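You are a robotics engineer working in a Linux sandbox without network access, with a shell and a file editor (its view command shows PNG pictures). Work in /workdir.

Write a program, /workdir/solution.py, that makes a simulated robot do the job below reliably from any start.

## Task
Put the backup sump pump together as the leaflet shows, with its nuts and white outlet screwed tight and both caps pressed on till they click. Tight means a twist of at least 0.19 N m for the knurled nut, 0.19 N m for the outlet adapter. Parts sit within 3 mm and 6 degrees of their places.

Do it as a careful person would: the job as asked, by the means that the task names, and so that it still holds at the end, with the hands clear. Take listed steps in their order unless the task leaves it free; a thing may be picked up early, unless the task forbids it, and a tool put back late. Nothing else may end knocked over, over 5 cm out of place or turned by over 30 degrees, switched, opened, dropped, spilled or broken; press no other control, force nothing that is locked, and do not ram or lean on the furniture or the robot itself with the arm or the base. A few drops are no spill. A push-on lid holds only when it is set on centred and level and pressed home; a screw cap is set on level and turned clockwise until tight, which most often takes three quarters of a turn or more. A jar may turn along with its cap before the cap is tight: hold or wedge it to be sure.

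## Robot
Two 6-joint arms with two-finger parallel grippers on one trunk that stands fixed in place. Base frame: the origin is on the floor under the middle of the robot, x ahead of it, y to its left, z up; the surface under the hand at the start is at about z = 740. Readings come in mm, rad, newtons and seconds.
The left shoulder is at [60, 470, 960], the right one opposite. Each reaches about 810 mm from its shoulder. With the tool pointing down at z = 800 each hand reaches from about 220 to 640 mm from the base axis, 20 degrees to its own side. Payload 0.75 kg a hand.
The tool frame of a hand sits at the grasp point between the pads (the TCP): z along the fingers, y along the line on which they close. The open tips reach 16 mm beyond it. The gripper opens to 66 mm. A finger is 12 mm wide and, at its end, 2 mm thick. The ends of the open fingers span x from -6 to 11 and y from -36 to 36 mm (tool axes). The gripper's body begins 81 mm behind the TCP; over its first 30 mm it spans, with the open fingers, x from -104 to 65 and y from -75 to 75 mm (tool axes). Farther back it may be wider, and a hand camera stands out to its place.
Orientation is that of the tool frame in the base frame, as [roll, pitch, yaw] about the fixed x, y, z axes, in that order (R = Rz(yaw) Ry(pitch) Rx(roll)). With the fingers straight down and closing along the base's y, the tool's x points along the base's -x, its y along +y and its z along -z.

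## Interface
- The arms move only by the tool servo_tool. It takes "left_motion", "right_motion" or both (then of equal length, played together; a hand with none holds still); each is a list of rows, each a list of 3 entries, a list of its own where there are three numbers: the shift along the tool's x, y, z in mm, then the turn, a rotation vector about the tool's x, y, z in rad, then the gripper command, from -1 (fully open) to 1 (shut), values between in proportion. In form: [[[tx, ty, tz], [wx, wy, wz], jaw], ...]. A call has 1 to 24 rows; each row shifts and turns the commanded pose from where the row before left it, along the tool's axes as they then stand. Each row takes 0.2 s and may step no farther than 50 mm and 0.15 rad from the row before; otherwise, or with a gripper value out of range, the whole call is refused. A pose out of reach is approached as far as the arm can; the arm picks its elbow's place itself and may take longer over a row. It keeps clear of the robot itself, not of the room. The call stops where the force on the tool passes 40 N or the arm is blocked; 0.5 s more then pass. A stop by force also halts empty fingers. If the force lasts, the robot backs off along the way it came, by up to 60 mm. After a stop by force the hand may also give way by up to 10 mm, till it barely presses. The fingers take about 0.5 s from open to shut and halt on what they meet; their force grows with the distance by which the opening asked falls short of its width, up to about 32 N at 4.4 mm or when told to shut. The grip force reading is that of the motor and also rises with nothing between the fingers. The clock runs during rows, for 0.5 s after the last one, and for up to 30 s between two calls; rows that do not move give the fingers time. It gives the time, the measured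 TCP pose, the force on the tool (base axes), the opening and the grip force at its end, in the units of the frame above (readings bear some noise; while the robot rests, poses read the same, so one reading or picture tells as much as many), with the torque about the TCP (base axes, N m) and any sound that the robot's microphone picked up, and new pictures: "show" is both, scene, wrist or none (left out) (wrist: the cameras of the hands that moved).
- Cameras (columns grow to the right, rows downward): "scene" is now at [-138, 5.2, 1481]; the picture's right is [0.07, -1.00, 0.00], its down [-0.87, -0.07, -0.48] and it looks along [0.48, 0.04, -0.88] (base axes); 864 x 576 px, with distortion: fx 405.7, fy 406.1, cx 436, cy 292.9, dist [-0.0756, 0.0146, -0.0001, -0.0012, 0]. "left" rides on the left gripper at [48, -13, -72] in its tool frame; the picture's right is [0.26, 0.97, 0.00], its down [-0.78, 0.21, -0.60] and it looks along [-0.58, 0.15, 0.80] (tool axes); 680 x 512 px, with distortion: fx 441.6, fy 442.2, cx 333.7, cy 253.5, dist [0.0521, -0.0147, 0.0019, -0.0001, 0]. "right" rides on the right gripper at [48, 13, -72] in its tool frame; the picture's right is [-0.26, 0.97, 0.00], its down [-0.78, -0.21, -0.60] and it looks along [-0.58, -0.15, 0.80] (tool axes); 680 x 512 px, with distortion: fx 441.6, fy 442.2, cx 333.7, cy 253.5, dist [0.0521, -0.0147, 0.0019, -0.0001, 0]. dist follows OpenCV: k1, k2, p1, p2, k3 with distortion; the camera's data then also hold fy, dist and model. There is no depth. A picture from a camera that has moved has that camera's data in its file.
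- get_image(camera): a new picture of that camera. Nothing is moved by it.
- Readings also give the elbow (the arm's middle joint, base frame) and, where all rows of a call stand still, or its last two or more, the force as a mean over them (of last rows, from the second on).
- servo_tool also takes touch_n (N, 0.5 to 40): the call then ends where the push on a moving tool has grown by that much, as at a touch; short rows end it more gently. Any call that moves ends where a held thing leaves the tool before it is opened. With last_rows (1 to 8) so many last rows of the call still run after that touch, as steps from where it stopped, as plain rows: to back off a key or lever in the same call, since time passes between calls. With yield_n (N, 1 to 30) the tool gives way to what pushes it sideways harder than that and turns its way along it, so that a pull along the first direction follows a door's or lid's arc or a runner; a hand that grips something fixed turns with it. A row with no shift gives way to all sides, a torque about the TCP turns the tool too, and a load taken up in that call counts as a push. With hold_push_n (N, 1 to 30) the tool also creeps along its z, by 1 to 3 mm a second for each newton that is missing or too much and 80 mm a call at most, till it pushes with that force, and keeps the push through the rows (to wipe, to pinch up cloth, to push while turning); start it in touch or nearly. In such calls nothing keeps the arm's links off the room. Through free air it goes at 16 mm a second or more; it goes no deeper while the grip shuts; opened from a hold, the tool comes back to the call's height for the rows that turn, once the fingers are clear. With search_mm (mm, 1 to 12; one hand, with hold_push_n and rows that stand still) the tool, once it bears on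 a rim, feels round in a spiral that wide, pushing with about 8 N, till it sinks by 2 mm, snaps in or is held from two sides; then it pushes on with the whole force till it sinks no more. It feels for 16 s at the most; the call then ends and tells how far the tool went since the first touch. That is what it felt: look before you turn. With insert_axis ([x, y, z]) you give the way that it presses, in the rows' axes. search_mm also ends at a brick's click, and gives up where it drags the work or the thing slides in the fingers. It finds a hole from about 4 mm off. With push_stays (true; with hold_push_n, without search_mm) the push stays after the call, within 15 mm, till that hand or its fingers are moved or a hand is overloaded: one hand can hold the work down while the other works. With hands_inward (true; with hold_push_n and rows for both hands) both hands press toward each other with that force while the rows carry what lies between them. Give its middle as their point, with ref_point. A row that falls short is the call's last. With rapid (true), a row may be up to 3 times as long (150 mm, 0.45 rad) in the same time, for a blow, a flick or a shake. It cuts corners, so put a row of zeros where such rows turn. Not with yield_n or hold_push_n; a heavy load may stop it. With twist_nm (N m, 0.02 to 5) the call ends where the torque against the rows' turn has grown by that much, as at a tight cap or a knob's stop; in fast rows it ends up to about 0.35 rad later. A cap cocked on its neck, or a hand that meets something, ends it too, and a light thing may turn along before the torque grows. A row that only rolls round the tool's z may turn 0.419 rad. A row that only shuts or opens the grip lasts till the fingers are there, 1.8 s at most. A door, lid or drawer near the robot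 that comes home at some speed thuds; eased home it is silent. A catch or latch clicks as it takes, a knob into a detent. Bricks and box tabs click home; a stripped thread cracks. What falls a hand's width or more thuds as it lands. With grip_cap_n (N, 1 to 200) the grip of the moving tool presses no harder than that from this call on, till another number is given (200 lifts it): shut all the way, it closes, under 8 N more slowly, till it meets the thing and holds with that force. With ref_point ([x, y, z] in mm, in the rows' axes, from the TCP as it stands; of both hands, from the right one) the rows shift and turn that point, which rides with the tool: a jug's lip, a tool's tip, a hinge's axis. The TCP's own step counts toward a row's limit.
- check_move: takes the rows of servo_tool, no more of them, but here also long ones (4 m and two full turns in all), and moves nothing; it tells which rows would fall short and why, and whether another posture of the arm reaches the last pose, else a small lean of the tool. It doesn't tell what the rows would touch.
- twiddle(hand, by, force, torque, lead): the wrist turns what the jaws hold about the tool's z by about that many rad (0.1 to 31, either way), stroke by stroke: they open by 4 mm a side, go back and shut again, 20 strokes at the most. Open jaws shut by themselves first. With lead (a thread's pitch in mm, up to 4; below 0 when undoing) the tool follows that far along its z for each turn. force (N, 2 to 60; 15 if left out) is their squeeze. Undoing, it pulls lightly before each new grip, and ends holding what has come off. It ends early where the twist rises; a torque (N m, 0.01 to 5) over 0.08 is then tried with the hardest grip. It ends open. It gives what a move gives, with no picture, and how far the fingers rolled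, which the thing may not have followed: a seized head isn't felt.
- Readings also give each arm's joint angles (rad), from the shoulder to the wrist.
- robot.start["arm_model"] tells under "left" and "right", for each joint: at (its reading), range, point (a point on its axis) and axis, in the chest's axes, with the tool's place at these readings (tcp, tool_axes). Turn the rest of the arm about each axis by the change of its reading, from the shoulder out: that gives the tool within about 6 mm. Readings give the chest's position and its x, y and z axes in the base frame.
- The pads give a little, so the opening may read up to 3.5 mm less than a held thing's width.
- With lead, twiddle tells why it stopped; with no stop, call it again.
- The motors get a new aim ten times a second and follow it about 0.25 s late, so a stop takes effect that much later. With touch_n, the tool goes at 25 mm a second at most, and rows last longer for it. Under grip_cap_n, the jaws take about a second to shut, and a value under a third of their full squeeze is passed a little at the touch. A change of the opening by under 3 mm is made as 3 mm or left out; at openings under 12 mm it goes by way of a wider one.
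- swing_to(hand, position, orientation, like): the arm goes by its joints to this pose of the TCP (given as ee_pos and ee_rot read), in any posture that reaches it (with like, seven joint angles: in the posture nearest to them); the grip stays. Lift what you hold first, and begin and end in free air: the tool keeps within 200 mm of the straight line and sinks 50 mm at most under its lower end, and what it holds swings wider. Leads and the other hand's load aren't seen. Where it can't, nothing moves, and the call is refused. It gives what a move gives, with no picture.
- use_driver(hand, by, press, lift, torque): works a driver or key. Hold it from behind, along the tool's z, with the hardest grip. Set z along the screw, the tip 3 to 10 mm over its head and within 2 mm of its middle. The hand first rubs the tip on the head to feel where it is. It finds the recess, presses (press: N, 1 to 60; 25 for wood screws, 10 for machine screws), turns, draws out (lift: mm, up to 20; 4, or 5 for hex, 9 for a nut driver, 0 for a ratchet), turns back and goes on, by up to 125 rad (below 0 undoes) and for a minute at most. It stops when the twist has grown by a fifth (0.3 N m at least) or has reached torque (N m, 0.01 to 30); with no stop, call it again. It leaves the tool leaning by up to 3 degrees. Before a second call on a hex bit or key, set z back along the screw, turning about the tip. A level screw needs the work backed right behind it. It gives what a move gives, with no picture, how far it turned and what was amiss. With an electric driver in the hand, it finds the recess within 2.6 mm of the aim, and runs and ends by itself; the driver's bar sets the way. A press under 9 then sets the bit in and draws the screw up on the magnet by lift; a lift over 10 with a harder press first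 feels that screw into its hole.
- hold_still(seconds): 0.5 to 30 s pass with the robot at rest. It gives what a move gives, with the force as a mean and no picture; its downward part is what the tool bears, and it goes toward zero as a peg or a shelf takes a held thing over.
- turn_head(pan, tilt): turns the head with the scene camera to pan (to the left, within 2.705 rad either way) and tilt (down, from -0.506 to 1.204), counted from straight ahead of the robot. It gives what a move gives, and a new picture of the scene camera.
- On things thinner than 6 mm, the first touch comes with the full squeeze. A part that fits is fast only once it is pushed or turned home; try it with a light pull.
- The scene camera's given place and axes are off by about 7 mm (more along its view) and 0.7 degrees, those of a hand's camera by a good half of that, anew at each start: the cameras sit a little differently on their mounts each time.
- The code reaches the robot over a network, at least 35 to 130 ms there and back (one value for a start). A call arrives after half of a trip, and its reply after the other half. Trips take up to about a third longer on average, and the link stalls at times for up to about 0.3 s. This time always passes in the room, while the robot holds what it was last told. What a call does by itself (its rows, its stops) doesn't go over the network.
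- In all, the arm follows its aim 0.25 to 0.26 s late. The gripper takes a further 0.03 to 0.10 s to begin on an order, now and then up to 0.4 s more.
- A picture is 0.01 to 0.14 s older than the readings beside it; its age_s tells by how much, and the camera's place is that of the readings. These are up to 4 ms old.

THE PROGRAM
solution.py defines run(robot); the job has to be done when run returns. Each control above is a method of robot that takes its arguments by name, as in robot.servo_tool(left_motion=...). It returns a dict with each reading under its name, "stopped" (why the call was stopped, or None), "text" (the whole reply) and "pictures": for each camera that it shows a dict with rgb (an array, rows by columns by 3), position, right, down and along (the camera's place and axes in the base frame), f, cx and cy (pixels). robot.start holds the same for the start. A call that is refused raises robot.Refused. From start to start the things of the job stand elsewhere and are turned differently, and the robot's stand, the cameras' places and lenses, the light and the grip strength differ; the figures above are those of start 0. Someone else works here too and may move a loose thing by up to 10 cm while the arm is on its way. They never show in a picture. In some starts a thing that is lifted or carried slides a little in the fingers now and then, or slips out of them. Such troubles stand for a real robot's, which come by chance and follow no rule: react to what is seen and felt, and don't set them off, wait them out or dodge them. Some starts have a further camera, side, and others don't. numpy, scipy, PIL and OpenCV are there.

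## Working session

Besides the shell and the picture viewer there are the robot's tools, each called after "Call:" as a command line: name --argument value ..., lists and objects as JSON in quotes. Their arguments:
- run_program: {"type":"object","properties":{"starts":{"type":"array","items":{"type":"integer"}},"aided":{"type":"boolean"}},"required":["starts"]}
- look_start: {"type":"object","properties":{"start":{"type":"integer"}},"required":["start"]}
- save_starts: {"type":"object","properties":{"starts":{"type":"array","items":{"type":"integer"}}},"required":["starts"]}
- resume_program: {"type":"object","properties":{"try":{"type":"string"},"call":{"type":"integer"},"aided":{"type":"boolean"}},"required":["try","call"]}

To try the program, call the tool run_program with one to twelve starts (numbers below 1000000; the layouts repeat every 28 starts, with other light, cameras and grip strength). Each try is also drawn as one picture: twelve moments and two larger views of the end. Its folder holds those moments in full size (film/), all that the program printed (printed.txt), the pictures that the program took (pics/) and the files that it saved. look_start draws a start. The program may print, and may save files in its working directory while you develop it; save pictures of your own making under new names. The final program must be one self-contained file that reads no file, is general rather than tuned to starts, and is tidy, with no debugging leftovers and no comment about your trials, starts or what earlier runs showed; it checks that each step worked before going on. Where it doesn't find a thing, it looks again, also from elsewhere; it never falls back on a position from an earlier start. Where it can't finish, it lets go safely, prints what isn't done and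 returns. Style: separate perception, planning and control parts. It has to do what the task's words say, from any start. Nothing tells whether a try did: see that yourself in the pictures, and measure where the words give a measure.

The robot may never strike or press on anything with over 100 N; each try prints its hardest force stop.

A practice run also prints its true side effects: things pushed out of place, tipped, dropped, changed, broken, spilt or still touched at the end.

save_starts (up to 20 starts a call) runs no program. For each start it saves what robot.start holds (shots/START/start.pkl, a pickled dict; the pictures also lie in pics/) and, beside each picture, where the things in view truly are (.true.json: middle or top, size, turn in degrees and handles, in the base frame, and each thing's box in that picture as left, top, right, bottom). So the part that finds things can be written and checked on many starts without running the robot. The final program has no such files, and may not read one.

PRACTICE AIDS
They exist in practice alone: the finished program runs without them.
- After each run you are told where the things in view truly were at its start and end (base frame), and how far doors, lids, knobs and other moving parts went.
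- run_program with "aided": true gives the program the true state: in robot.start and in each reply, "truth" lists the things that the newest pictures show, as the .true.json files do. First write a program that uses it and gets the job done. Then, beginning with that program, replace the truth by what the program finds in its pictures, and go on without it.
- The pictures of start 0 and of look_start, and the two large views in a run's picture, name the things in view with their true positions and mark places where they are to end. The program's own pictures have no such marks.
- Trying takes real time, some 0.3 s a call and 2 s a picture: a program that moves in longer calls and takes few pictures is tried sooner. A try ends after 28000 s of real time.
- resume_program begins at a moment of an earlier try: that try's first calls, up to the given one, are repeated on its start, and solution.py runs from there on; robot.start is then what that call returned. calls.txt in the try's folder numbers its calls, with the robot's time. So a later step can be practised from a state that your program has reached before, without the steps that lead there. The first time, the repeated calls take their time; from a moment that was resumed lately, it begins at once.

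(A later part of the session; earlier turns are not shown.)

```bash
cd /workdir/dev; cat src/80_job.py; cat devlib.py y1.py build.py
```

```text
# ======================================================================================
# Control: putting the pump together
# ======================================================================================

SNUG_TWIST, TIGHT_TWIST, SURE_TWIST = 0.15, 0.215, 0.29
FINE_TURN, SHORT_TURN = 0.12, 0.42


class Fitter(Handler):
    """Seats the parts, screws them tight and presses them on."""

    def site(self, seat):
        return self.world[seat.base].pose @ shift(seat.place)

    def offset(self, thing, seat):
        """Where a part's foot is, seen from its seat."""
        return spot(inverse(self.site(seat)), thing.place)

    def fetch(self, thing, seat):
        """Get a part into a hand that can bring it to its seat. Returns that hand."""
        leg = None
        for _ in range(8):
            space, goal, rise = self.space(), self.site(seat) @ lift(seat.release), seat.entry + 25 - seat.release
            if not thing.in_hand:
                leg = plan_route(space, thing, goal, rise)
                hindrance = leg.cost > 21 and find_hindrance(self.world, self.bench, thing, goal, rise, leg.cost)
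                if hindrance:
                    self.remove(hindrance, thing)
                elif np.isinf(leg.cost):
                    raise Setback(f'no way is found to bring the {thing.name} to its place', thing.place)
                else:
                    self.pick(leg.hand, thing, leg.hold)
                continue
            hand = thing.carrier.hand
            if leg and leg.to == 'bench':
                self.set_down(hand, thing, leg.site)
            elif (not leg or leg.to == 'goal') and best_spin(space, hand, thing, goal, rise) is not None:
                return hand
            elif thing.name in IN_RACK or leg and leg.to == 'hand':
                self.hand_over(hand, thing, delivery_costs(space, thing, goal, rise))
            else:
                self.set_aside(hand, thing)
            leg = None
        raise Setback(f'the {thing.name} does not get nearer to its place')

    def remove(self, hindrance, thing):
        """Move a part that keeps the fingers from another. The rod goes into the rack's other hole."""
        if hindrance.name == 'rod':
            return self.insert(self.fetch(hindrance, SPARE_HOLE), hindrance, SPARE_HOLE)
        reserved = [(SHAPES['motor'], thing.pose)]
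        leg = plan_removal(self.world, self.bench, hindrance, reserved, np.argmin(reach_to(hindrance.place)))
        if np.isinf(leg.cost):
            raise Setback(f'the {hindrance.name} cannot be taken away from the {thing.name}', thing.place)
        self.shift_part(hindrance, leg)

    def set_aside(self, hand, thing):
        """Put a held part down on the nearest free spot."""
        space = self.space()
        for site in free_spots(space, thing, lambda points: norm(points - thing.place), 20):
            site = site @ turn(Z, bearing(thing.pose[:3, 0]))
            if best_spin(space, hand, thing, site, 40) is not None:
                return self.set_down(hand, thing, site)
        raise Setback(f'there is no room to put the {thing.name} down')

    def insert(self, hand, thing, seat):
        """Bring a held part down into its seat and leave it there."""
        rig, base = self.rig, self.world[seat.base]
        spin = best_spin(self.space(), hand, thing, self.site(seat) @ lift(seat.release), seat.entry + 25 - seat.release)

        def goal(height):
            return self.site(seat) @ lift(height) @ spin @ inverse(thing.local)

        def lower(height, step):
            rig.glide(hand, goal(height), step, free=False, still=1, show=True)
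            self.world.let_slide(thing)
            self.check_hold(hand, thing)
            note('  lowered', height, to_twist(inverse(self.site(seat) @ spin) @ thing.pose) * (1, 1, 1, 57, 57, 57), rig.reply[hand + '_ft_force'])
            tell(self, thing.name, seat.base)
            return self.offset(thing, seat)[2]

        self.make_way(hand)
        self.travel(hand, goal(seat.entry + 35), show=True)
        self.check_hold(hand, thing, base.with_carriers()[-1])
        for _ in range(5):
            for height in (14, 4):
                rig.glide(hand, goal(seat.entry + height), 8, still=1, show=True)
                self.check_hold(hand, thing)
                note('  at', to_twist(inverse(self.site(seat) @ spin) @ thing.pose) * (1, 1, 1, 57, 57, 57))
            self.settle(hand, goal(seat.entry + 3), thing.local[:3, 3], 0.7)
            height = lower(max(seat.entry - 9, seat.release - 2), 4)
            if height < max(seat.entry - 3.5, seat.release + 1):
                break
        else:
            raise Setback(f'the {thing.name} does not go in', thing.place)
        if seat.entry - 9 > seat.release - 2:
            height = lower(seat.release - 2, 6)
        if seat.clicks or height > seat.release + 3 and not seat.pitch:
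            self.press(hand, thing, 20 if seat.clicks else 8)
        height = self.offset(thing, seat)[2] if seat.pitch else 0
        self.let_go(hand, thing, self.site(seat) @ lift(height) @ spin, spread_of(0.5, 3.0, 0.02, 0.02), base)
        if seat.pitch and abs(self.offset(thing, seat)[2] - seat.release) < 2:
            self.world.put(thing, self.site(seat) @ lift(seat.release), spread_of(0.3, 0.05, 0.01, 0.02), base)
        note('  rests', to_twist(inverse(self.site(seat) @ spin) @ thing.pose) * (1, 1, 1, 57, 57, 57))
        tell(self, thing.name, seat.base)

    def press(self, hand, thing, most):
        """Push down on a part harder and harder, till it clicks or the force has grown by the most that is given."""
        rig, arm, drive = self.rig, self.arms[hand], self.rig.drives[hand]
        aim, joints, clicks = drive.aim, arm.joints, rig.clicks
        for force in range(4, most + 1, 4):
            done = rig.play(hand, [aim + drive.bias_for(joints, -push * UP) for push in (force - 2, force)], still=1)
            note('  press', force, 'F', rig.reply[hand + '_ft_force'], 'tip', spot(arm.tool(), PAD_TIP), 'w', arm.width, 'clicks', rig.clicks - clicks)
            if not done or rig.clicks > clicks:
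                break
        if done:
            rig.play(hand, np.linspace(drive.aim, aim, 4)[1:])

    def push_home(self, thing):
        """Press a part that sits on its seat down with the shut fingertips."""
        hand, hold = plan_push(self.space(thing), thing)
        if hand is None:
            raise Setback(f'the fingers have no room to press on the {thing.name}')
        self.make_way(hand)
        self.rig.drives[hand].opening = 30
        self.travel(hand, lift(35) @ thing.pose @ hold, show=True)
        self.expect(hand, thing)
        self.rig.glide(hand, lift(10) @ thing.pose @ hold, 8, still=1, show=True)
        self.expect(hand, thing)
        self.rig.play(hand, opening=0)
        self.settle(hand, lift(6) @ thing.pose @ hold, PAD_TIP, 1.0)
        self.rig.glide(hand, lift(-1) @ thing.pose @ hold, 3, free=False)
        self.press(hand, thing, 48)
        self.rise(hand, 10)
        self.world.loosen(thing, spread_of(0.2, 3.0, 0.01, 0.01))
        self.rise(hand, 20, opening=30, still=1, show=True)
        self.expect(hand, thing)

    def run_down(self, thing, seat):
        """Turn a part down its thread stroke by stroke, in short turns near the end, till it resists."""
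        turner = Turner(self, thing, seat)
        for count in range(60):
            near = turner.height() < 0.35 + 0.45 * seat.pitch
            twist = turner.stroke(turner.sweep, SHORT_TURN if near else turner.sweep, SNUG_TWIST)
            turner.go_back(look=twist > SNUG_TWIST or count % 4 == 3)
            if near and twist > SNUG_TWIST:
                return self.rise(turner.hand, 35)
        raise Setback(f'the {thing.name} does not screw down', thing.place)

    def tighten(self, thing, seat):
        """Turn a part that has been run down, in fine steps, till it withstands the twist that makes it tight."""
        turner = Turner(self, thing, seat)
        for wanted in np.maximum(SURE_TWIST - 0.015 * np.arange(10), TIGHT_TWIST):
            twist = turner.stroke(min(turner.sweep, 6 * FINE_TURN), FINE_TURN, wanted)
            turner.go_back(look=True)
            if twist > wanted:
                return self.rise(turner.hand, 35)
        raise Setback(f'the {thing.name} does not get tight')


class Turner:
    """A hand that has been brought round a screw part, to turn it in strokes."""

    def __init__(self, fitter, thing, seat):
        self.fitter, self.rig, self.thing, self.seat, self.grip = fitter, fitter.rig, thing, seat, GRIPS[thing.name]
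        _, self.hand, holds = plan_stroke(fitter.space(thing), thing.name, fitter.site(seat) @ lift(2))
        if self.hand is None:
            raise Setback(f'the fingers have no room to turn the {thing.name}')
        note('  strokes', self.hand, len(holds), np.degrees(np.pi - tilt_of(holds[0])))
        self.arm, self.hold, self.sweep = fitter.arms[self.hand], holds[0], STROKE_STEP * (len(holds) - 1)
        self.top_speed = 0.42 if tilt_of(self.hold) > 3.1 else 0.2
        fitter.make_way(self.hand)
        self.rig.drives[self.hand].opening = self.grip.width + 8
        fitter.travel(self.hand, lift(30) @ self.tool(0.0), show=True)
        fitter.expect(self.hand, thing)
        self.rig.glide(self.hand, self.tool(0.0), 6, still=1, show=True)
        fitter.expect(self.hand, thing)

    def height(self):
        return np.clip(self.fitter.offset(self.thing, self.seat)[2], 0, self.seat.entry)

    def tool(self, angles):
        return self.fitter.site(self.seat) @ lift(self.height()) @ turn(Z, -angles) @ self.hold

    def angle(self):
        """How far along the stroke the hand is."""
        return self.sweep / 2 - wrap(bearing((inverse(self.tool(self.sweep / 2) @ inverse(self.hold)) @ self.arm.tool() @ inverse(self.hold))[:3, 0]))

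    def turn_to(self, end, step, **options):
        start, step = self.angle(), min(step, self.top_speed)
        path = self.arm.readings_for(self.tool(np.linspace(start, end, int(np.ceil(abs(end - start) / step)) + 1)))[0]
        return self.rig.follow(self.hand, path, rapid=step > 0.145, **options)

    def twist(self):
        """The twist in N m with which the part resists."""
        return self.rig.reply[self.hand + '_moment'] @ link_frames(self.arm.joints)[6][:3, :3] @ self.hold[2, :3]

    def stroke(self, length, piece, limit):
        """Shut the fingers and turn them clockwise piece by piece, till the twist passes a limit. Returns the last twist."""
        thing, start = self.thing, self.height()
        for count, end in enumerate(np.linspace(0, length, int(np.ceil(length / piece)) + 1)[1:]):
            done = self.turn_to(end, 0.14 if piece <= SHORT_TURN else self.top_speed, free=False, opening=None if count else 0)
            note('  stroke', 'h', start, 'angle', np.degrees(self.angle()), 'w', self.arm.width, 'twist', self.twist(), 'lag %.2f' % (10.4 * (self.rig.drives[self.hand].aim - self.arm.joints)[5]), 'F', self.rig.reply[self.hand + '_ft_force'], 'off', spot(inverse(self.fitter.site(self.seat)) @ self.arm.tool(), (1.5, 0, 16 - self.grip.depth)))
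            if not done or not self.grip.fits(self.arm.width):
                thing.local = lift(min(0, 0.5 - start)) @ thing.local
                raise Setback(f'the fingers lost the {thing.name} while turning it')
            if self.twist() > limit:
                break
        drop = np.clip(self.seat.pitch * self.angle() / (2 * np.pi), 0, start)
        thing.local = lift(-drop) @ thing.local
        self.fitter.world.loosen(thing, spread_of(0.02, 0.02, 0.002, 0))
        return self.twist()

    def go_back(self, look):
        self.turn_to(0.0, self.top_speed, opening=self.grip.width + 8, show=look)
        if look:
            self.fitter.expect(self.hand, self.thing)
            tell(self.fitter, self.thing.name, 'motor')


class Job(Fitter):
    """Goes through the leaflet step by step, and picks up again after a setback."""

    def __init__(self, robot):
        super().__init__(robot)
        self.parts, self.clicks_before = {}, {}

    def part_for(self, index):
        """The part for a seat: of like parts, the one that is easiest to bring there."""
        if index not in self.parts:
            seat, space = SEATS[index], self.space()
            spare = [thing for thing in self.world.things if thing.name == seat.name and thing not in self.parts.values()]
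            goal, rise = self.site(seat) @ lift(seat.release), seat.entry + 25 - seat.release
            self.parts[index] = spare[0] if len(spare) == 1 else min(spare, key=lambda thing: plan_route(space, thing, goal, rise).cost)
        return self.parts[index]

    def is_on(self, thing, seat):
        """Whether a part has gone into or onto its seat, if not all the way."""
        offset = self.offset(thing, seat)
        return thing.carrier is self.world[seat.base] and norm(offset[:2]) < 2.5 and offset[2] < max(seat.entry - 3, seat.release + 3)

    def is_home(self, thing, seat):
        return self.is_on(thing, seat) and self.offset(thing, seat)[2] < (seat.release + 3 if seat.pitch else 2.5)

    def fit(self, index):
        seat, thing = SEATS[index], self.part_for(index)
        note('=====', seat.name)
        clicks = self.clicks_before.setdefault(index, self.rig.clicks)
        if not self.is_home(thing, seat):
            self.insert(self.fetch(thing, seat), thing, seat)
        unclicked = seat.clicks and self.rig.clicks == clicks
        if self.is_on(thing, seat) and not seat.pitch and (unclicked or not self.is_home(thing, seat)):
            self.push_home(thing)
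        if not self.is_home(thing, seat):
            raise Setback(f'the {thing.name} is not home', thing.place)
        if seat.pitch:
            self.run_down(thing, seat)

    def fasten(self, index):
        note('===== tighten', SEATS[index].name, index)
        self.tighten(self.parts[index], SEATS[index])

    def recover(self, setback):
        """Find out what the hands hold, get them clear, and look anew at the place of a setback."""
        for hand, arm in self.arms.items():
            thing = self.held(hand)
            if thing and not GRIPS[thing.name].fits(arm.width):
                self.world.lose(thing)
            if not self.held(hand):
                self.rig.drives[hand].load = 0.0
            if not self.held(hand) and self.rig.drives[hand].opening == 0:
                self.rig.play(hand, opening=arm.width + 10)
            if arm.tool()[2, 3] < TABLE + 220:
                self.rise(hand, 60)
        if setback.place is not None:
            self.bench.searched[:] = 0
            self.search(np.r_[setback.place[:2], TABLE], least=2)

    def persist(self, step, *arguments):
        setback = None
        for _ in range(5):
            try:
                if setback:
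                    self.recover(setback)
                return step(*arguments)
            except Setback as newest:
                note('SETBACK', newest)
                setback = newest
        raise setback

    def steps(self):
        """The steps of the job. Like screw parts are all run down first, and then tightened in two rounds."""
        steps = [(self.draw_near,)]
        for name, group in itertools.groupby(range(len(SEATS)), lambda index: SEATS[index].name):
            group = list(group)
            steps += [(self.fit, index) for index in group]
            if SEATS[group[0]].pitch:
                steps += [(self.fasten, index) for index in group[::-1] * min(len(group), 2)]
        return steps

    def assemble(self):
        self.persist(self.survey)
        for step in self.steps():
            self.persist(*step)


def run(robot):
    Job(robot).assemble()
"""Development helpers, put in front of a dev script."""
import sys,pickle,time,os,json,re; sys.path.insert(0,'/workdir/dev')
from dog import guard
from lay import things as true_things
np.set_printoptions(precision=1,suppress=True,linewidth=200,legacy='1.25')
SHORT={'pump housing':'housing','impeller shaft':'shaft','impeller':'impeller','seal ring':'ring','pump motor':'motor','check poppet':'poppet','riser pipe':'riser','float rod':'rod','float bumper':'bumper','float':'float','knurled nut':'nut','terminal cap':'cap','outlet adapter':'adapter','float stop':'stop'}
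DEV={'n':0,'log':None,'w':None,'t0':time.time()}
def note(*a):
    if DEV['log'] is None: DEV['log']=open('log.txt','w')
    w=DEV['w'];c=w.rig.reply.get('clock',0) if w else 0
    print('%6.1f'%c,*(['[real %d]'%(time.time()-DEV['t0'])] if str(a[0]).startswith(('==','CHECK')) else []),*[round(x,2) if isinstance(x,float) else x for x in a],file=DEV['log'],flush=True)
def true_pose(t):
    n=SHORT[t['name']];off={'housing':(6,0),'motor':(0,10.2)}.get(n,(0,0));M=shift(t['centre'])@turn(Z,np.radians(t['yaw']))@shift((-off[0],-off[1],-SHAPES[n].height/2))
    if t['tilt']==0: M[2,3]=t['foot_top_z'][0]
    return M
def hear(r):
    for l in r['text'].split('\n'):
        if re.search('sound|click|thud|crack|heard',l): note('  HEARD',l[:150])
def snap(w,hand,pic,seen,regained=()):
    DEV['n']+=1;os.makedirs('ov',exist_ok=True)
    im=np.ascontiguousarray((255*(pic.rgb[...,::-1]/255.)**.75).astype(np.uint8));sc=w.world.scene(hand);kn=w.world.known()
    for k,(sh,M) in enumerate(sc):
        if M[2,3]<-50: continue
        try: uv=visible_edges(pic,sh,M,[])[1]
        except Exception: continue
        for p in uv[::2]: cv2.circle(im,tuple(np.rint(p*4).astype(int)),3,(0,255,0) if kn[k] in seen else (255,255,0) if kn[k] in regained else (0,0,255),-1,cv2.LINE_AA,2)
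    cv2.putText(im,'%d %s %.0f'%(DEV['n'],hand,w.rig.reply['clock']),(5,22),0,.7,(0,255,255),2)
    cv2.imwrite('ov/%03d.jpg'%DEV['n'],im)
    if regained: note('  REGAINED',*[t.name for t in regained])
    note('    pic',DEV['n'],hand,'seen',*[t.name for t in seen],'| miss',*[f'{t.name}{t.misses}' for t in kn if t.misses])
def tell(w,*names):
    T=w.rig.reply.get('truth') or []
    H=[t for t in T if t['name']=='pump housing'];B=inverse(true_pose(H[0])) if H else np.eye(4)
    for t in T:
        if SHORT.get(t['name']) in names and (not H or norm((B@true_pose(t))[:2,3])<140): note('   TRUE',t['name'],'in housing' if H else 'base',(B@true_pose(t))[:3,3],'foot',t['foot_top_z'],'tilt',t['tilt'],'yaw',t['yaw'])
def layout_of(robot):
    c=[t['centre'] for t in robot.start['truth']]
    return max(range(28),key=lambda s:sum(t['centre'] in c for t in true_things(s)))
def dump_world(W):
    idx=lambda c: None if c is None else c.hand if isinstance(c,ArmModel) else W.things.index(c)
    return dict(cov=W.covariance.copy(),arms={h:{k:v for k,v in a.__dict__.items() if k!='window'} for h,a in W.arms.items()},
                things=[dict({k:v for k,v in t.__dict__.items() if k not in('shape','carrier')},carrier=idx(t.carrier)) for t in W.things])
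def load_world(W,d):
    W.covariance=d['cov'].copy()
    for h,a in W.arms.items(): a.__dict__.update(d['arms'][h]);a.errors=a.errors.copy()
    for t,e in zip(W.things,d['things']):
        t.__dict__.update(e);c=e['carrier'];t.carrier=None if c is None else W.arms[c] if isinstance(c,str) else W.things[c]
def mark(w,hand,pic):
    os.makedirs('ov',exist_ok=True)
    pickle.dump((hand,dict(pic.data,rgb=cv2.imencode('.png',np.ascontiguousarray(pic.data['rgb']))[1]),dump_world(w.world),w.rig.reply.get('truth')),open('ov/%03d.pkl'%(DEV['n']+1),'wb'))
def key_of(r): return '%.1f_%.0f_%.0f'%(r['clock'],r['left_ee_pos'][1]*10,r['right_ee_pos'][1]*10)
def checkpoint(w,label,**extra):
    """Takes a hold_still call as a point to resume from."""
    w.rig.read(w.rig.robot.hold_still(seconds=0.5));os.makedirs('/workdir/dev/ck',exist_ok=True)
    plain={k:v for k,v in w.__dict__.items() if isinstance(v,(int,float,str,np.ndarray,tuple,set))}
    pickle.dump(dict(world=dump_world(w.world),bench=w.bench.__dict__,drives={h:d.__dict__ for h,d in w.rig.drives.items()},plain=plain,extra=extra,parts={k:w.world.things.index(t) for k,t in w.parts.items()},
                     windows={h:dict(a.window.data) for h,a in w.arms.items()},calls=w.rig.robot.count()+DEV.get('calls',0)),open('/workdir/dev/ck/%s.pkl'%key_of(w.rig.reply),'wb'))
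    note('CHECKPOINT',label,'call',w.rig.robot.count()+DEV.get('calls',0),key_of(w.rig.reply))
def restore(w,key):
    key=min((f[:-4] for f in os.listdir('/workdir/dev/ck')),key=lambda k:norm((np.array(k.split('_'),float)-np.array(key.split('_'),float))*(100,1,1)))
    d=pickle.load(open('/workdir/dev/ck/%s.pkl'%key,'rb'));load_world(w.world,d['world']);w.bench.__dict__.update(d['bench']);w.__dict__.update(d['plain']);DEV['calls']=d['calls']
    w.parts={k:w.world.things[i] for k,i in d['parts'].items()}
    for h in SIDE:
        w.rig.drives[h].__dict__.update(d['drives'][h]);a=w.arms[h];a.window=Picture(d['windows'][h]);a.window.hide_fingers(a.mount,OPEN)
    return d['extra']
def begin(robot,cls=None):
    w=DEV['w']=(cls or Job)(robot)
    if robot.start['clock']>0: return w,restore(w,key_of(robot.start))
    w.persist(w.survey);checkpoint(w,'survey');return w,{}
def compare(w,s):
    T=[t for t in true_things(s) if t['name'] in SHORT]
    for th in w.world.known():
        if th.name!='rack': M=min((true_pose(t) for t in T if SHORT[t['name']]==th.name),key=lambda M:norm(M[:3,3]-th.place));note('  est-true',th.name,th.place-M[:3,3],'' if th.shape.round else np.degrees(wrap(bearing(th.pose[:3,0])-bearing(M[:3,0]))))

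def say(w,r,hand):
    note('  reply',r['stopped'],'|',' / '.join(l for l in r['text'].split('\n') if not l.startswith(('left_','right_','chest','clock','head'))),'F',r[hand+'_ft_force'],'M',r[hand+'_moment'],'w',r[hand+'_gripper_width'],'q',np.degrees(w.arms[hand].joints))
def drive_log(r):
    with open('drive.pkl','ab') as f: pickle.dump(r,f)
def run(robot):
    robot=guard(robot,total=5400)
    w,extra=begin(robot);steps=w.steps()
    first=extra.get('i',0)
    if 'k' in extra: first=[i for i,s in enumerate(steps) if s[0]==w.fit and s[1]==extra['k']][0]
    try:
        for i in range(first,len(steps)):
            s=steps[i];w.persist(*s);checkpoint(w,s[0].__name__+' '+(SEATS[s[1]].name if s[1:] else ''),i=i+1)
    except Setback as e: note('GIVEN UP',e);print('given up',e)
    for h in SIDE: w.park(h)
    note('== end')
"""python build.py [devscript|-]: joins src/*.py. With a dev script, that and devlib are appended to ../solution.py; '-' writes the final file."""
import sys,glob,re
txt=''.join(open(f).read() for f in sorted(glob.glob('/workdir/dev/src/*.py')))
open('/workdir/dev/core.py','w').write(txt+'\n\ndef note(*a): pass\ndef snap(*a): pass\ndef mark(*a): pass\ndef tell(*a): pass\ndef hear(*a): pass\ndef drive_log(*a): pass\n')
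if len(sys.argv)>1:
    if sys.argv[1]=='-': txt=''.join(l for l in txt.splitlines(True) if not re.match(r'\s*(note|snap|tell|mark)\(',l) and not l.rstrip().endswith('# dev'))
    else: txt+='\n\n'+open('/workdir/dev/devlib.py').read()+'\n\n'+open(sys.argv[1]).read()
    open('/workdir/solution.py','w').write(txt)
```

```bash
cd /workdir/dev; cat src/50_plan.py; cat dog.py lg
```

```text
# ======================================================================================
# Planning: holds, free space and paths
# ======================================================================================

JOINT_LOW = np.array([-2.9, -1.6, 0.0, -2.8, 0.22, -2.9])
JOINT_HIGH = np.array([2.9, 1.2, 2.9, 2.8, 2.1, 2.9])
LEAST_BEND = 0.28
EASY_TORQUE, LIFTING_TORQUE = 11.5, 12.7
DECK = (178.0, 885.0)
LEANS = np.radians([0, 10, 19, 27, 34, 41, 48, 54, -15, -30, -45])
SPINS = turn(Z, np.arange(24) * np.pi / 12)


@dataclass
class Grip:
    """The fingers meet a part this high, this far from their tips and this far from its axis.

    A part that is to be handed over may be taken at one of the lower heights.
    """
    width: float
    height: float
    depth: float
    offset: float = 0.0
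    play: float = 20.0
    lower: tuple = ()
    mass: float = 0.0

    @property
    def opening(self):
        return min(self.width + self.play, OPEN)

    def fits(self, width):
        """Whether fingers that have shut to this width hold the part."""
        return abs(width + 1 - self.width) < 4

    def holds(self, leans=LEANS, spins=SPINS, height=None, tilt=0.0):
        """Tool poses in the part's frame, for each lean and side and for each spin about the part's axis."""
        pinch = shift(self.depth * UP - PAD_TIP)
        sides = (self.offset, -self.offset) if self.offset else (0,)
        return np.array([spins @ shift((0, y, height or self.height)) @ turn(X, -np.sign(y) * tilt) @ pointing(0, lean) @ pinch
                         for lean in leans for y in sides])


GRIPS = {
    'housing': Grip(35, 35, 9, offset=58.5, play=18),
    'shaft': Grip(8, 68, 7, play=18, lower=(28,)), 'impeller': Grip(24, 40, 10), 'ring': Grip(7.3, 4, 3.5, offset=49.3, play=16),
    'motor': Grip(56, 45, 13, mass=0.72), 'nut': Grip(24.4, 11.5, 5.5), 'poppet': Grip(11.8, 33, 5.5), 'adapter': Grip(43, 37, 9),
    'riser': Grip(33.4, 62, 13, lower=(22,)), 'rod': Grip(8, 118, 11, lower=(76,)), 'bumper': Grip(22, 9, 5.5),
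    'float': Grip(48, 33, 11), 'cap': Grip(49.4, 10.5, 6.5), 'stop': Grip(20.8, 10.5, 6.5),
}


def part_spheres(shape, pose):
    """Small spheres on the rims of a part's solids."""
    points = [(x, y, z) + radius * direction for x, y, _, radius, low, high in shape.solids
              for z in np.linspace(low, high, 2 + int((high - low) / 25))
              for direction in heading(np.linspace(0, 2 * np.pi, 4 + int(radius / 3), endpoint=False))]
    return np.c_[carry(pose, np.array(points)), np.zeros(len(points))]


def padded(spheres):
    """Radii of a hand's spheres, with an allowance that grows away from the fingertips."""
    return spheres[:, 3] + 0.035 * norm(spheres[:, :3] - FINGERTIP * UP)


class Space:
    """What a hand has to keep clear of: bodies (shape, pose), and the other hand if that is named."""

    def __init__(self, world, bench, but=(), extra=(), other=None):
        self.world, self.bench, self.other = world, bench, other
        self.bodies = [(thing.shape, thing.pose) for thing in world.known(but) if not thing.in_hand] + list(extra)

    def distance(self, points, limit=70.0):
        """Signed distance of points from all things, the bench top, the tall furniture and the robot's deck."""
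        x, _, z = points.T
        nearest = np.minimum(z - TABLE + 3, corner_distance(x - DECK[0], z - DECK[1]))
        nearest = np.minimum(nearest, self.bench.at(self.bench.room, points))
        for shape, pose in self.bodies:
            hull = carry(pose, shape.hull)
            near = np.flatnonzero(((points > hull.min(0) - limit) & (points < hull.max(0) + limit)).all(1))
            nearest[near] = np.minimum(nearest[near], shape.distance(carry(inverse(pose), points[near])))
        if self.other:
            arm = self.world.arms[self.other]
            spheres, local = hand_spheres(self.other, arm.width), carry(inverse(arm.tool()), points)
            near = np.flatnonzero(norm(local) < 300)
            nearest[near] = np.minimum(nearest[near], (cdist(local[near], spheres[:, :3]) - padded(spheres)).min(1))
        return nearest

    def clearance(self, tools, spheres):
        """The least gap of the spheres at each tool pose."""
        centres = carry(tools, spheres[:, :3])
        return (self.distance(centres.reshape(-1, 3)).reshape(centres.shape[:-1]) - padded(spheres)).min(-1)

    def posture_cost(self, hand, tools):
        """How awkward the arm is at each tool pose; infinite if out of reach."""
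        joints, bend = self.world.arms[hand].readings_for(tools)
        shoulder, forearm, wrist, roll = (joints[..., i] for i in (1, 3, 4, 5))
        cost = (6 * np.maximum(0, 0.6 - bend) + 50 * np.maximum(0, shoulder - 1.12) + 0.5 * forearm ** 2 + 0.12 * roll ** 2
                + 2 * np.maximum(0, 0.8 - wrist) + 15 * np.maximum(0, 0.42 - wrist) + 1.2 * tilt_of(tools @ turn(Y, np.pi)))
        reached = (bend > LEAST_BEND) & ((joints > JOINT_LOW) & (joints < JOINT_HIGH)).all(-1)
        return np.where(reached, cost, np.inf)

    def cost(self, hand, tools, width, rise, mass=0.0):
        """Cost of being at each tool pose, and that much above it, with the fingers this wide; infinite if it can't be."""
        cost = np.maximum(self.posture_cost(hand, tools), self.posture_cost(hand, lift(rise) @ tools))
        if mass:
            cost += 2.5 * np.maximum(0, shoulder_torque(self.world.arms[hand].readings_for(tools)[0], mass) - EASY_TORQUE)
        reached = np.isfinite(cost)
        cost[reached] += gap_cost(self.clearance(tools[reached], hand_spheres(hand, width)))
        return cost


def gap_cost(gap):
    return np.where(gap > 0.5, 0.35 * np.maximum(0, 7 - gap), 20 - 5 * gap) + np.where(gap > -2, 0, np.inf)


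def cheapest(cost):
    return np.unravel_index(np.argmin(cost), np.shape(cost))


def between(start, end, step, angle=0.1):
    """Poses along the straight way from one pose to another, without the first."""
    offset, twist = end[:3, 3] - start[:3, 3], to_twist(inverse(start) @ end)
    count = int(max(norm(offset) / step, norm(twist[3:]) / angle)) + 1
    return np.array([shift(offset * k) @ start @ from_twist(np.r_[0, 0, 0, twist[3:] * k])
                     for k in np.arange(1, count + 1) / count])


def within_reach(arm, tool):
    """A tool pose, drawn towards the shoulder as far as the arm needs."""
    inward = heading(bearing(SHOULDER[arm.hand] - spot(tool, (0, 0, -HAND_LENGTH))))
    options = shift(np.outer(np.arange(0, 200, 2.0), inward)) @ tool
    joints, bend = arm.readings_for(options)
    return options[np.argmax((bend > 0.6 * LEAST_BEND) & (joints[:, 1] < JOINT_HIGH[1] + 0.012))]


def plan_path(space, arm, goal, spheres):
    """Joint readings along a way to a tool pose: direct if that is clear, else up, over and down."""
    start, best = arm.tool(), (-np.inf, None)
    for height in (0, 800, 830, 870, 910, 950, 1000, 1060):
        up, over = (within_reach(arm, lift(max(0.0, height - tool[2, 3])) @ tool) for tool in (start, goal))
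        rising, sinking = (arm.readings_for(between(a, b, 25))[0] for a, b in ((start, up), (over, goal)))
        first, last = rising[-1], arm.readings_for(over)[0]
        count = int(np.abs((last - first) * (1.6, 1.6, 1.2, 1, 1, 0.8)).max() / 0.05) + 1
        joints = np.vstack([rising, np.linspace(first, last, count + 1)[1:], sinking])
        tools = arm.tool(joints)
        from_ends = np.minimum(norm(tools[:, :3, 3] - start[:3, 3]), norm(tools[:, :3, 3] - goal[:3, 3]))
        gaps = space.clearance(np.array([start, *tools]), spheres)
        wanted = np.minimum(min(gaps[0], gaps[-1]) - 2 + 0.12 * from_ends, 28)
        spare = (gaps[1:] - wanted).min()
        best = max(best, (spare, joints), key=lambda option: option[0])
        if spare >= 0:
            break
    return best[1]


FIRST_VIEWS = (((470, 300), 350, -0.1, 1.3), ((640, 220), 430, 0.2, 0.5), ((600, -50), 450, 0.3, -0.3),
               ((330, -50), 420, 0.0, 0.6), ((340, 170), 400, -0.25, -0.7))


def viewing(hand, targets, distance, lean, spin):
    """Tool poses from which the hand's camera has these points in view, above the gap between the fingers."""
    sight = spot(nominal_mount(hand), unit(np.array([0, -0.25, 1])) * distance)
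    return shift(targets) @ pointing(bearing(targets - SHOULDER[hand]), lean) @ turn(Z, spin * SIDE[hand]) @ shift(-sight)


def best_view(space, hand, window, interest):
    """The tool pose whose picture, masked like the window, shows most of what is of interest; and how much."""
    points, weights = space.bench.points[::4, ::4].reshape(-1, 3), interest[::4, ::4].ravel()
    points, weights = (values[weights > 0.02 * weights.max()] for values in (points, weights))
    targets = space.bench.points[8::14, 8::14].reshape(-1, 3)
    ways = itertools.product((300, 400), (-0.3, 0.1, 0.5), (-0.7, 0.3, 1.3))
    tools = np.concatenate([viewing(hand, targets, *way) for way in ways])
    tools = tools[space.posture_cost(hand, tools) < 3]
    tools = tools[space.clearance(tools, hand_spheres(hand, OPEN)) > 25]
    gains = well_shown(window, carry(inverse(tools @ nominal_mount(hand)), points)) @ weights
    return gains.max(), tools[gains.argmax()]


# ======================================================================================
# Planning: how each part gets to its seat
# ======================================================================================

RESTAGING, HANDING_OVER = 5.0, 7.0
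STROKE_STEP = np.radians(5)
MEETING_PLACE = np.array([370.0, 0.0, 990.0])


@dataclass
class Seat:
    """A part's place in the frame of the part that takes it, with heights above that place.

    At the entry the two parts first meet, and at the release the fingers let go. A part with a pitch is then screwed
    down, and one that clicks is pressed on.
    """
    name: str
    base: str
    place: tuple
    entry: float
    release: float = 0.0
    pitch: float = 0.0
    clicks: bool = False


SEATS = [
    Seat('shaft', 'housing', (0, 0, 6), 18), Seat('impeller', 'shaft', (0, 0, 18), 58),
    Seat('ring', 'housing', (0, 0, 46), 4, 4), Seat('motor', 'housing', (0, 0, 52), 32),
    *[Seat('nut', 'housing', (x, y, 72), 12, 6, pitch=1.0) for x, y in STUDS],
    Seat('poppet', 'housing', (*OUTLET, 36), 18), Seat('adapter', 'housing', (*OUTLET, 50), 12, 7, pitch=2.2),
    Seat('riser', 'adapter', (0, 0, 25), 22), Seat('rod', 'housing', (*SOCKET, 8), 22),
    Seat('bumper', 'rod', (0, 0, 22), 113, 4), Seat('float', 'rod', (0, 0, 36), 99),
    Seat('cap', 'motor', (0, 0, 62), 11, 3, clicks=True), Seat('stop', 'rod', (0, 0, 125), 10, 2, clicks=True),
]
SPARE_HOLE = Seat('rod', 'rack', IN_RACK['shaft'], 18)


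@dataclass
class Leg:
    """One carry of a part: the hand, its pose in the part's frame, and where to: 'goal', 'bench' or 'hand'."""
    cost: float
    hand: str = None
    hold: np.ndarray = None
    to: str = 'goal'
    site: np.ndarray = None


def blindness(hand, holds):
    """Cost of holds in which the hand's camera doesn't see the foot of the part."""
    x, y, z = np.moveaxis(inverse(holds @ nominal_mount(hand))[..., :3, 3], -1, 0)
    return 8 * np.clip(np.abs(np.arctan2(y, z)) - 0.42, 0, 0.3)


def delivery_costs(space, thing, goal, rise):
    """For each hand and each of a part's usual holds, the cost of bringing the part down to a goal."""
    grip = GRIPS[thing.name]
    holds = grip.holds()
    costs = np.array([space.cost(hand, goal @ holds, grip.width + 8, rise, grip.mass) + blindness(hand, holds[:, :1]) for hand in SIDE])
    return np.broadcast_to(costs.min(-1, keepdims=True), costs.shape) if thing.shape.round else costs


def plan_leg(space, thing, to_go, spots=()):
    """The first carry of the cheapest route to a goal, by way of free spots on the bench if that is cheaper."""
    grip = GRIPS[thing.name]
    holds = grip.holds()

    def costs(site):
        return np.array([space.cost(hand, site @ holds, grip.opening, 40, grip.mass) for hand in SIDE])

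    taking, target = costs(thing.pose), np.full(to_go.shape, -1)
    sites = [site @ spin for site in spots for spin in (SPINS[:1] if thing.shape.round else SPINS[::3])]
    if sites and (taking + to_go).min() > to_go.min() + RESTAGING:
        tables = np.array([costs(site) for site in spots])
        tables = (tables.min(-1, keepdims=True) if thing.shape.round else
                  np.array([np.roll(table, -k, -1) for table in tables for k in range(0, len(SPINS), 3)]))
        for _ in range(2):
            onward = tables + (tables + to_go).min((1, 2, 3), keepdims=True) + RESTAGING
            target, to_go = np.where(onward.min(0) < to_go, onward.argmin(0), target), np.minimum(onward.min(0), to_go)
    best = cheapest(taking + to_go)
    leg = Leg((taking + to_go)[best], list(SIDE)[best[0]], holds[best[1:]])
    if target[best] >= 0:
        leg.to, leg.site = 'bench', sites[target[best]]
    return leg


def plan_meeting(space, thing, giver, given, to_go):
    """How the other hand takes a part out of the giver's hold: the cost, the part's pose in the air and the new hold."""
    grip, taker = GRIPS[thing.name], OTHER[giver]
    cost = to_go[list(SIDE).index(taker)].ravel()
    holds, cost = grip.holds().reshape(-1, 4, 4)[np.isfinite(cost)], cost[np.isfinite(cost)]
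    giving, taking = hand_spheres(giver, grip.width + 12), hand_spheres(taker, grip.opening)
    gaps = np.full(len(holds), np.inf)
    for giver_back, taker_back in ((0, 0), (0, 25), (0, 55), (25, 0), (55, 0)):
        centres = carry(holds @ lift(-taker_back), taking[:, :3]).reshape(-1, 3)
        distances = cdist(centres, carry(given @ lift(-giver_back), giving[:, :3])) - padded(giving)
        gaps = np.minimum(gaps, (distances.min(1).reshape(len(holds), len(taking)) - padded(taking)).min(1))
    cost = cost + gap_cost(gaps - 2)
    best = np.argsort(cost)[:30]
    if not len(best) or np.isinf(cost[best[0]]):
        return np.inf, None, None
    aims = np.concatenate([pointing(np.arange(12) * np.pi / 6, lean) for lean in (0.25, 0.6, 0.95, 1.3)])
    tools = (shift(MEETING_PLACE) @ aims[:, None] @ SPINS[::2]).reshape(-1, 4, 4)
    tools = tools[space.posture_cost(giver, tools) < 5]
    takers = tools[:, None] @ inverse(given) @ holds[best]
    crossing = sum(np.maximum(0, 70 - SIDE[hand] * spot(poses, -HAND_LENGTH * UP)[..., 1])
                   for hand, poses in ((giver, tools[:, None]), (taker, takers)))
    total = (space.posture_cost(giver, tools)[:, None] + cost[best] + 0.05 * crossing
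             + np.maximum(space.posture_cost(taker, takers), space.posture_cost(taker, takers @ lift(-70))))
    offer, hold = cheapest(total)
    return total.min(), tools[offer] @ inverse(given), holds[best[hold]]


def plan_handover(space, thing, to_go):
    """The cheapest way to pick a part up so that the other hand can take it over."""
    grip, options = GRIPS[thing.name], []
    for hand, height in itertools.product(SIDE, grip.lower):
        holds = grip.holds(height=height)
        costs = space.cost(hand, thing.pose @ holds, grip.opening, 40)
        options += [(row.min(), hand, circuit[row.argmin()]) for row, circuit in zip(costs, holds) if np.isfinite(row.min())]
    legs = [Leg(cost + HANDING_OVER + plan_meeting(space, thing, hand, hold, to_go)[0], hand, hold, 'hand')
            for cost, hand, hold in options]
    return min(legs, key=lambda leg: leg.cost, default=Leg(np.inf))


def free_spots(space, thing, remoteness, count=8):
    """Poses on the bare bench top with room for the fingers, the least remote first."""
    if thing.name in IN_RACK:
        return []
    points = space.bench.points[::3, ::3].reshape(-1, 3)
    points = points[space.bench.at(space.bench.bare, points) > thing.shape.radius + 14]
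    for shape, pose in space.bodies:
        for x, y, _, radius, _, top in shape.solids:
            room = radius + thing.shape.radius + 16 + 0.25 * min(pose[2, 3] + top - TABLE, 160)
            points = points[norm((points - spot(pose, (x, y, 0)))[:, :2]) > room]
    spots = []
    while len(points) and len(spots) < count:
        spots.append(points[remoteness(points).argmin()])
        points = points[norm(points - spots[-1]) > 55]
    return [shift(place) for place in spots]


def reach_to(points):
    """Level distances of points from the left and the right shoulder."""
    return np.array([norm((points - shoulder)[..., :2]) for shoulder in SHOULDER.values()])


def plan_route(space, thing, goal, rise):
    """The first carry on the cheapest of all routes to a goal."""
    to_go = delivery_costs(space, thing, goal, rise)
    leg = plan_leg(space, thing, to_go, free_spots(space, thing, lambda points: reach_to(points).max(0)))
    if leg.cost > to_go.min() + HANDING_OVER + 4:
        leg = min(leg, plan_handover(space, thing, to_go), key=lambda option: option.cost)
    note('leg', thing.name, leg.hand, leg.to, leg.cost, 'goal', to_go.min((1, 2)), 'lean', leg.hold is not None and np.degrees(np.pi - tilt_of(leg.hold)))
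    return leg


def find_hindrance(world, bench, thing, goal, rise, cost):
    """The neighbour without which a part's route would cost much less; None if there is none."""
    neighbours = sorted((other for other in world.known([thing]) if other.loose), key=lambda other: norm(other.place - thing.place))
    return next((other for other in neighbours[:3]
                 if plan_route(Space(world, bench, [other]), thing, goal, rise).cost < cost - 12), None)


def plan_push(space, thing):
    """The hand, and its pose in a part's frame, whose shut fingertips best press on the part's top."""
    holds = Grip(0, thing.shape.height, 0).holds(LEANS[:6])
    cost = np.array([space.cost(hand, thing.pose @ holds, 0, 30) + 4 * tilt_of(holds @ turn(Y, np.pi)) for hand in SIDE])
    best = cheapest(cost)
    return (list(SIDE)[best[0]], holds[best[1:]]) if np.isfinite(cost[best]) else (None, None)


def plan_slide(space, arm, thing):
    """The shift along the bench top that brings a heavy part to where the arm that holds it can lift it."""
    grip, tool = GRIPS[thing.name], arm.tool()
    spheres = np.vstack([hand_spheres(arm.hand, grip.width), part_spheres(thing.shape, thing.local)])
    directions = heading(bearing(SHOULDER[arm.hand] - thing.place) + np.radians(np.arange(-45, 46, 15)))
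    offsets = directions[:, None] * np.arange(0, 200, 10.0)[:, None]
    tools = shift(offsets) @ tool
    gaps = space.clearance(lift(12) @ tools, spheres)
    free = np.minimum.accumulate(gaps, 1) > min(gaps[0, 0] - 1, 6)
    cost = np.maximum(shoulder_torque(arm.readings_for(tools)[0], grip.mass), LIFTING_TORQUE) + 0.002 * norm(offsets)
    return offsets[cheapest(np.where(free, cost, np.inf))]


def best_spin(space, hand, thing, site, rise):
    """The turn about its axis with which a held part is best brought to a site; None if there is no way."""
    spins = turn(Z, np.arange(48) * np.pi / 24) if thing.shape.round else SPINS[:1]
    cost = space.cost(hand, site @ spins @ inverse(thing.local), GRIPS[thing.name].width + 8, rise)
    return spins[cost.argmin()] if np.isfinite(cost.min()) else None


def plan_stroke(space, name, site):
    """The hand and the tool poses, in the site's frame, of the widest clockwise stroke on a screw part; and its cost."""
    grip, options = GRIPS[name], []
    holds = grip.holds(LEANS[:4], turn(Z, -np.arange(72) * STROKE_STEP)) @ shift((1.5, 0, 0))
    for hand, circuit in itertools.product(SIDE, holds):
        cost = space.cost(hand, site @ circuit, grip.width + 7, 15)
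        order = np.roll(np.arange(len(circuit)), -cost.argmax())
        runs, count = ndimage.label(cost[order] < 5.5)
        for run in (order[runs == label] for label in range(1, count + 1)):
            run = run[max(0, len(run) - 29) // 2:][:29]
            options.append((40 / len(run) + 0.5 * cost[run].mean() + 6 * tilt_of(circuit[0] @ turn(Y, np.pi)), hand, circuit[run]))
    return min(options, key=lambda option: option[0], default=(np.inf, None, None))


# ======================================================================================
# Planning: drawing the housing within reach
# ======================================================================================

TUG, TUG_SKEWS, TUG_REACH = 28.0, np.radians([-26, 0, 26]), 695.0
SCREW_REACH, CARRY_REACH = 580.0, 555.0


def plan_drag(world, bench, stuck=()):
    """The cheapest series of tugs (hand, direction, pose) on the housing, and the parts that are in its way.

    The housing is too heavy to lift, and a hand can only draw it roughly towards its own shoulder.
    """
    housing = world['housing']
    things = world.known([housing])
    discs = np.array([(*spot(thing.pose, (x, y, 0)), radius + (24 if thing.shape.radius < 45 else 8), index)
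                      for index, thing in enumerate(things) for x, y, _, radius, _, _ in thing.shape.solids]
                     + [(*bench.rest, 72, len(things))])
    prices = [np.inf if thing in stuck or thing.name in ('rack', 'ring', *IN_RACK) else 1.5 + 5 * GRIPS[thing.name].mass
              for thing in things]
    prices, axes = prices + [np.inf], housing.pose[:3, :2]
    screws = np.vstack([STUDS, OUTLET]) @ axes.T

    def depths(place):
        local = (discs[:, :3] - place) @ axes
        return discs[:, 3] - housing.shape.distance(np.c_[local, np.full(len(local), 10.0)])

    def awkwardness(place):
        return ((np.maximum(0, reach_to(place + screws).min(0) - SCREW_REACH) ** 2).sum() / 150
                + np.maximum(0, reach_to(place).min(0) - 520) * 0.01
                + np.maximum(0, reach_to(place)[np.argmin(reach_to(world['motor'].place))] - CARRY_REACH) ** 2 / 200)

    allowed = np.maximum(depths(housing.place) + 1, 0)
    routes = [(0.0, housing.place, (), frozenset())]
    best = (awkwardness(housing.place), (), frozenset())
    for _ in range(10):
        onward = {}
        for (cost, place, tugs, blockers), hand, skew in itertools.product(routes, SIDE, TUG_SKEWS):
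            direction = heading(bearing(SHOULDER[hand] - place) + skew)
            there = place + TUG * direction
            if norm((place - SHOULDER[hand])[:2]) > TUG_REACH or bench.at(bench.margin, there) < 80:
                continue
            met = frozenset(discs[depths(there) > allowed, 4].astype(int)) - blockers
            cost += 0.4 + 0.3 * abs(skew) + sum(prices[index] for index in met) + 0.7 * bool(tugs and tugs[-1][0] != hand)
            cell = (hand, *np.rint(there[:2] / 12))
            if cost < min(best[0], onward.get(cell, (np.inf,))[0]):
                onward[cell] = (cost, there, tugs + ((hand, direction, shift(there - housing.place) @ housing.pose),), blockers | met)
        routes = list(onward.values())
        best = min([best] + [(cost + awkwardness(place), *rest) for cost, place, *rest in routes], key=lambda option: option[0])
    return best[1], [things[index] for index in best[2]]


def plan_removal(world, bench, thing, reserved, user):
    """The carry that takes a part to a near spot that is clear of reserved bodies and that a hand reaches easily."""
    spots = free_spots(Space(world, bench, [thing], reserved), thing,
                       lambda points: norm(points - thing.place) + 3 * np.maximum(0, reach_to(points)[user] - 560), 6)
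    space, legs = Space(world, bench), []
    for rank, site in enumerate(spots):
        site = site @ turn(Z, bearing(thing.pose[:3, 0]))
        leg = plan_leg(space, thing, delivery_costs(Space(world, bench, [thing]), thing, site, 40))
        legs.append(Leg(leg.cost + 0.5 * rank, leg.hand, leg.hold, 'bench', site))
    return min(legs, key=lambda leg: leg.cost, default=Leg(np.inf))


def plan_clearing(world, bench, thing, tugs):
    """The carry that takes a part out of the housing's way, towards the hand that will need it."""
    seat = next(seat for seat in SEATS if seat.name == thing.name)
    way = [(SHAPES['housing'], shift(offset) @ pose) for _, _, pose in tugs for offset in 22 * heading(np.arange(4) * np.pi / 2)]
    tower = {'adapter': OUTLET, 'rod': SOCKET}.get(seat.base, seat.place[:2])
    return plan_removal(world, bench, thing, way, np.argmin(reach_to(spot(tugs[-1][2], (*tower, 0)))))


def plan_tug(space, hand, direction, last=None):
    """The hold on the chamber's wall for a tug in a direction, best like the last one; None if there is none."""
    housing, grip = space.world['housing'], GRIPS['housing']
    holds = np.concatenate([grip.holds(np.radians(np.arange(-30, 31, 10)), turn(Z, np.arange(48) * np.pi / 24), tilt=tilt)
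                            for tilt in (0.07, 0.15)]).reshape(-1, 4, 4)
    tools = housing.pose @ holds
    askew = 1 - unit((spot(tools, PAD_TIP) - housing.place) * (1, 1, 0)) @ direction
    cost = (space.cost(hand, tools, grip.opening, 40) + 14 * askew + 12 * np.abs(tools[:, 2, 1])
            + 4 * np.maximum(0, 1.1 - space.world.arms[hand].readings_for(tools)[1]))
    if last is not None:
        cost += 1.0 * (np.abs(holds - last).max((1, 2)) > 1e-6)
    return holds[cost.argmin()] if cost.min() < 20 else None
"""Development watchdog: ends a try that computes too long between two calls, or lasts too long in all."""
import threading, time, os, sys, traceback, signal
def guard(robot, idle=120, total=2400):
    state={'t':time.time(),'t0':time.time(),'busy':False,'n':0}
    main=threading.current_thread().ident
    class Proxy:
        def count(s): return state['n']
        def __getattr__(s,n):
            a=getattr(robot,n)
            if n in('start','Refused'): return a
            def f(*x,**k):
                state['busy']=True; state['n']+=1
                try: return a(*x,**k)
                finally: state['t']=time.time(); state['busy']=False
            return f
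    def watch():
        while True:
            threading.Event().wait(2)
            now=time.time()
            if (not state['busy'] and now-state['t']>idle) or now-state['t0']>total:
                print('WATCHDOG',now-state['t'],now-state['t0'])
                print(''.join(traceback.format_stack(sys._current_frames()[main]))); sys.stdout.flush()
                os._exit(3)
    threading.Thread(target=watch,daemon=True).start()
    return Proxy()
#!/bin/bash
# lg [run] : log without the per-fit lines
d=$(ls -d /workdir/runs/${1:-}* | tail -1); grep -v -E '^ *[0-9.]* {7,}' $d/log.txt | cut -c1-${W:-230}
```

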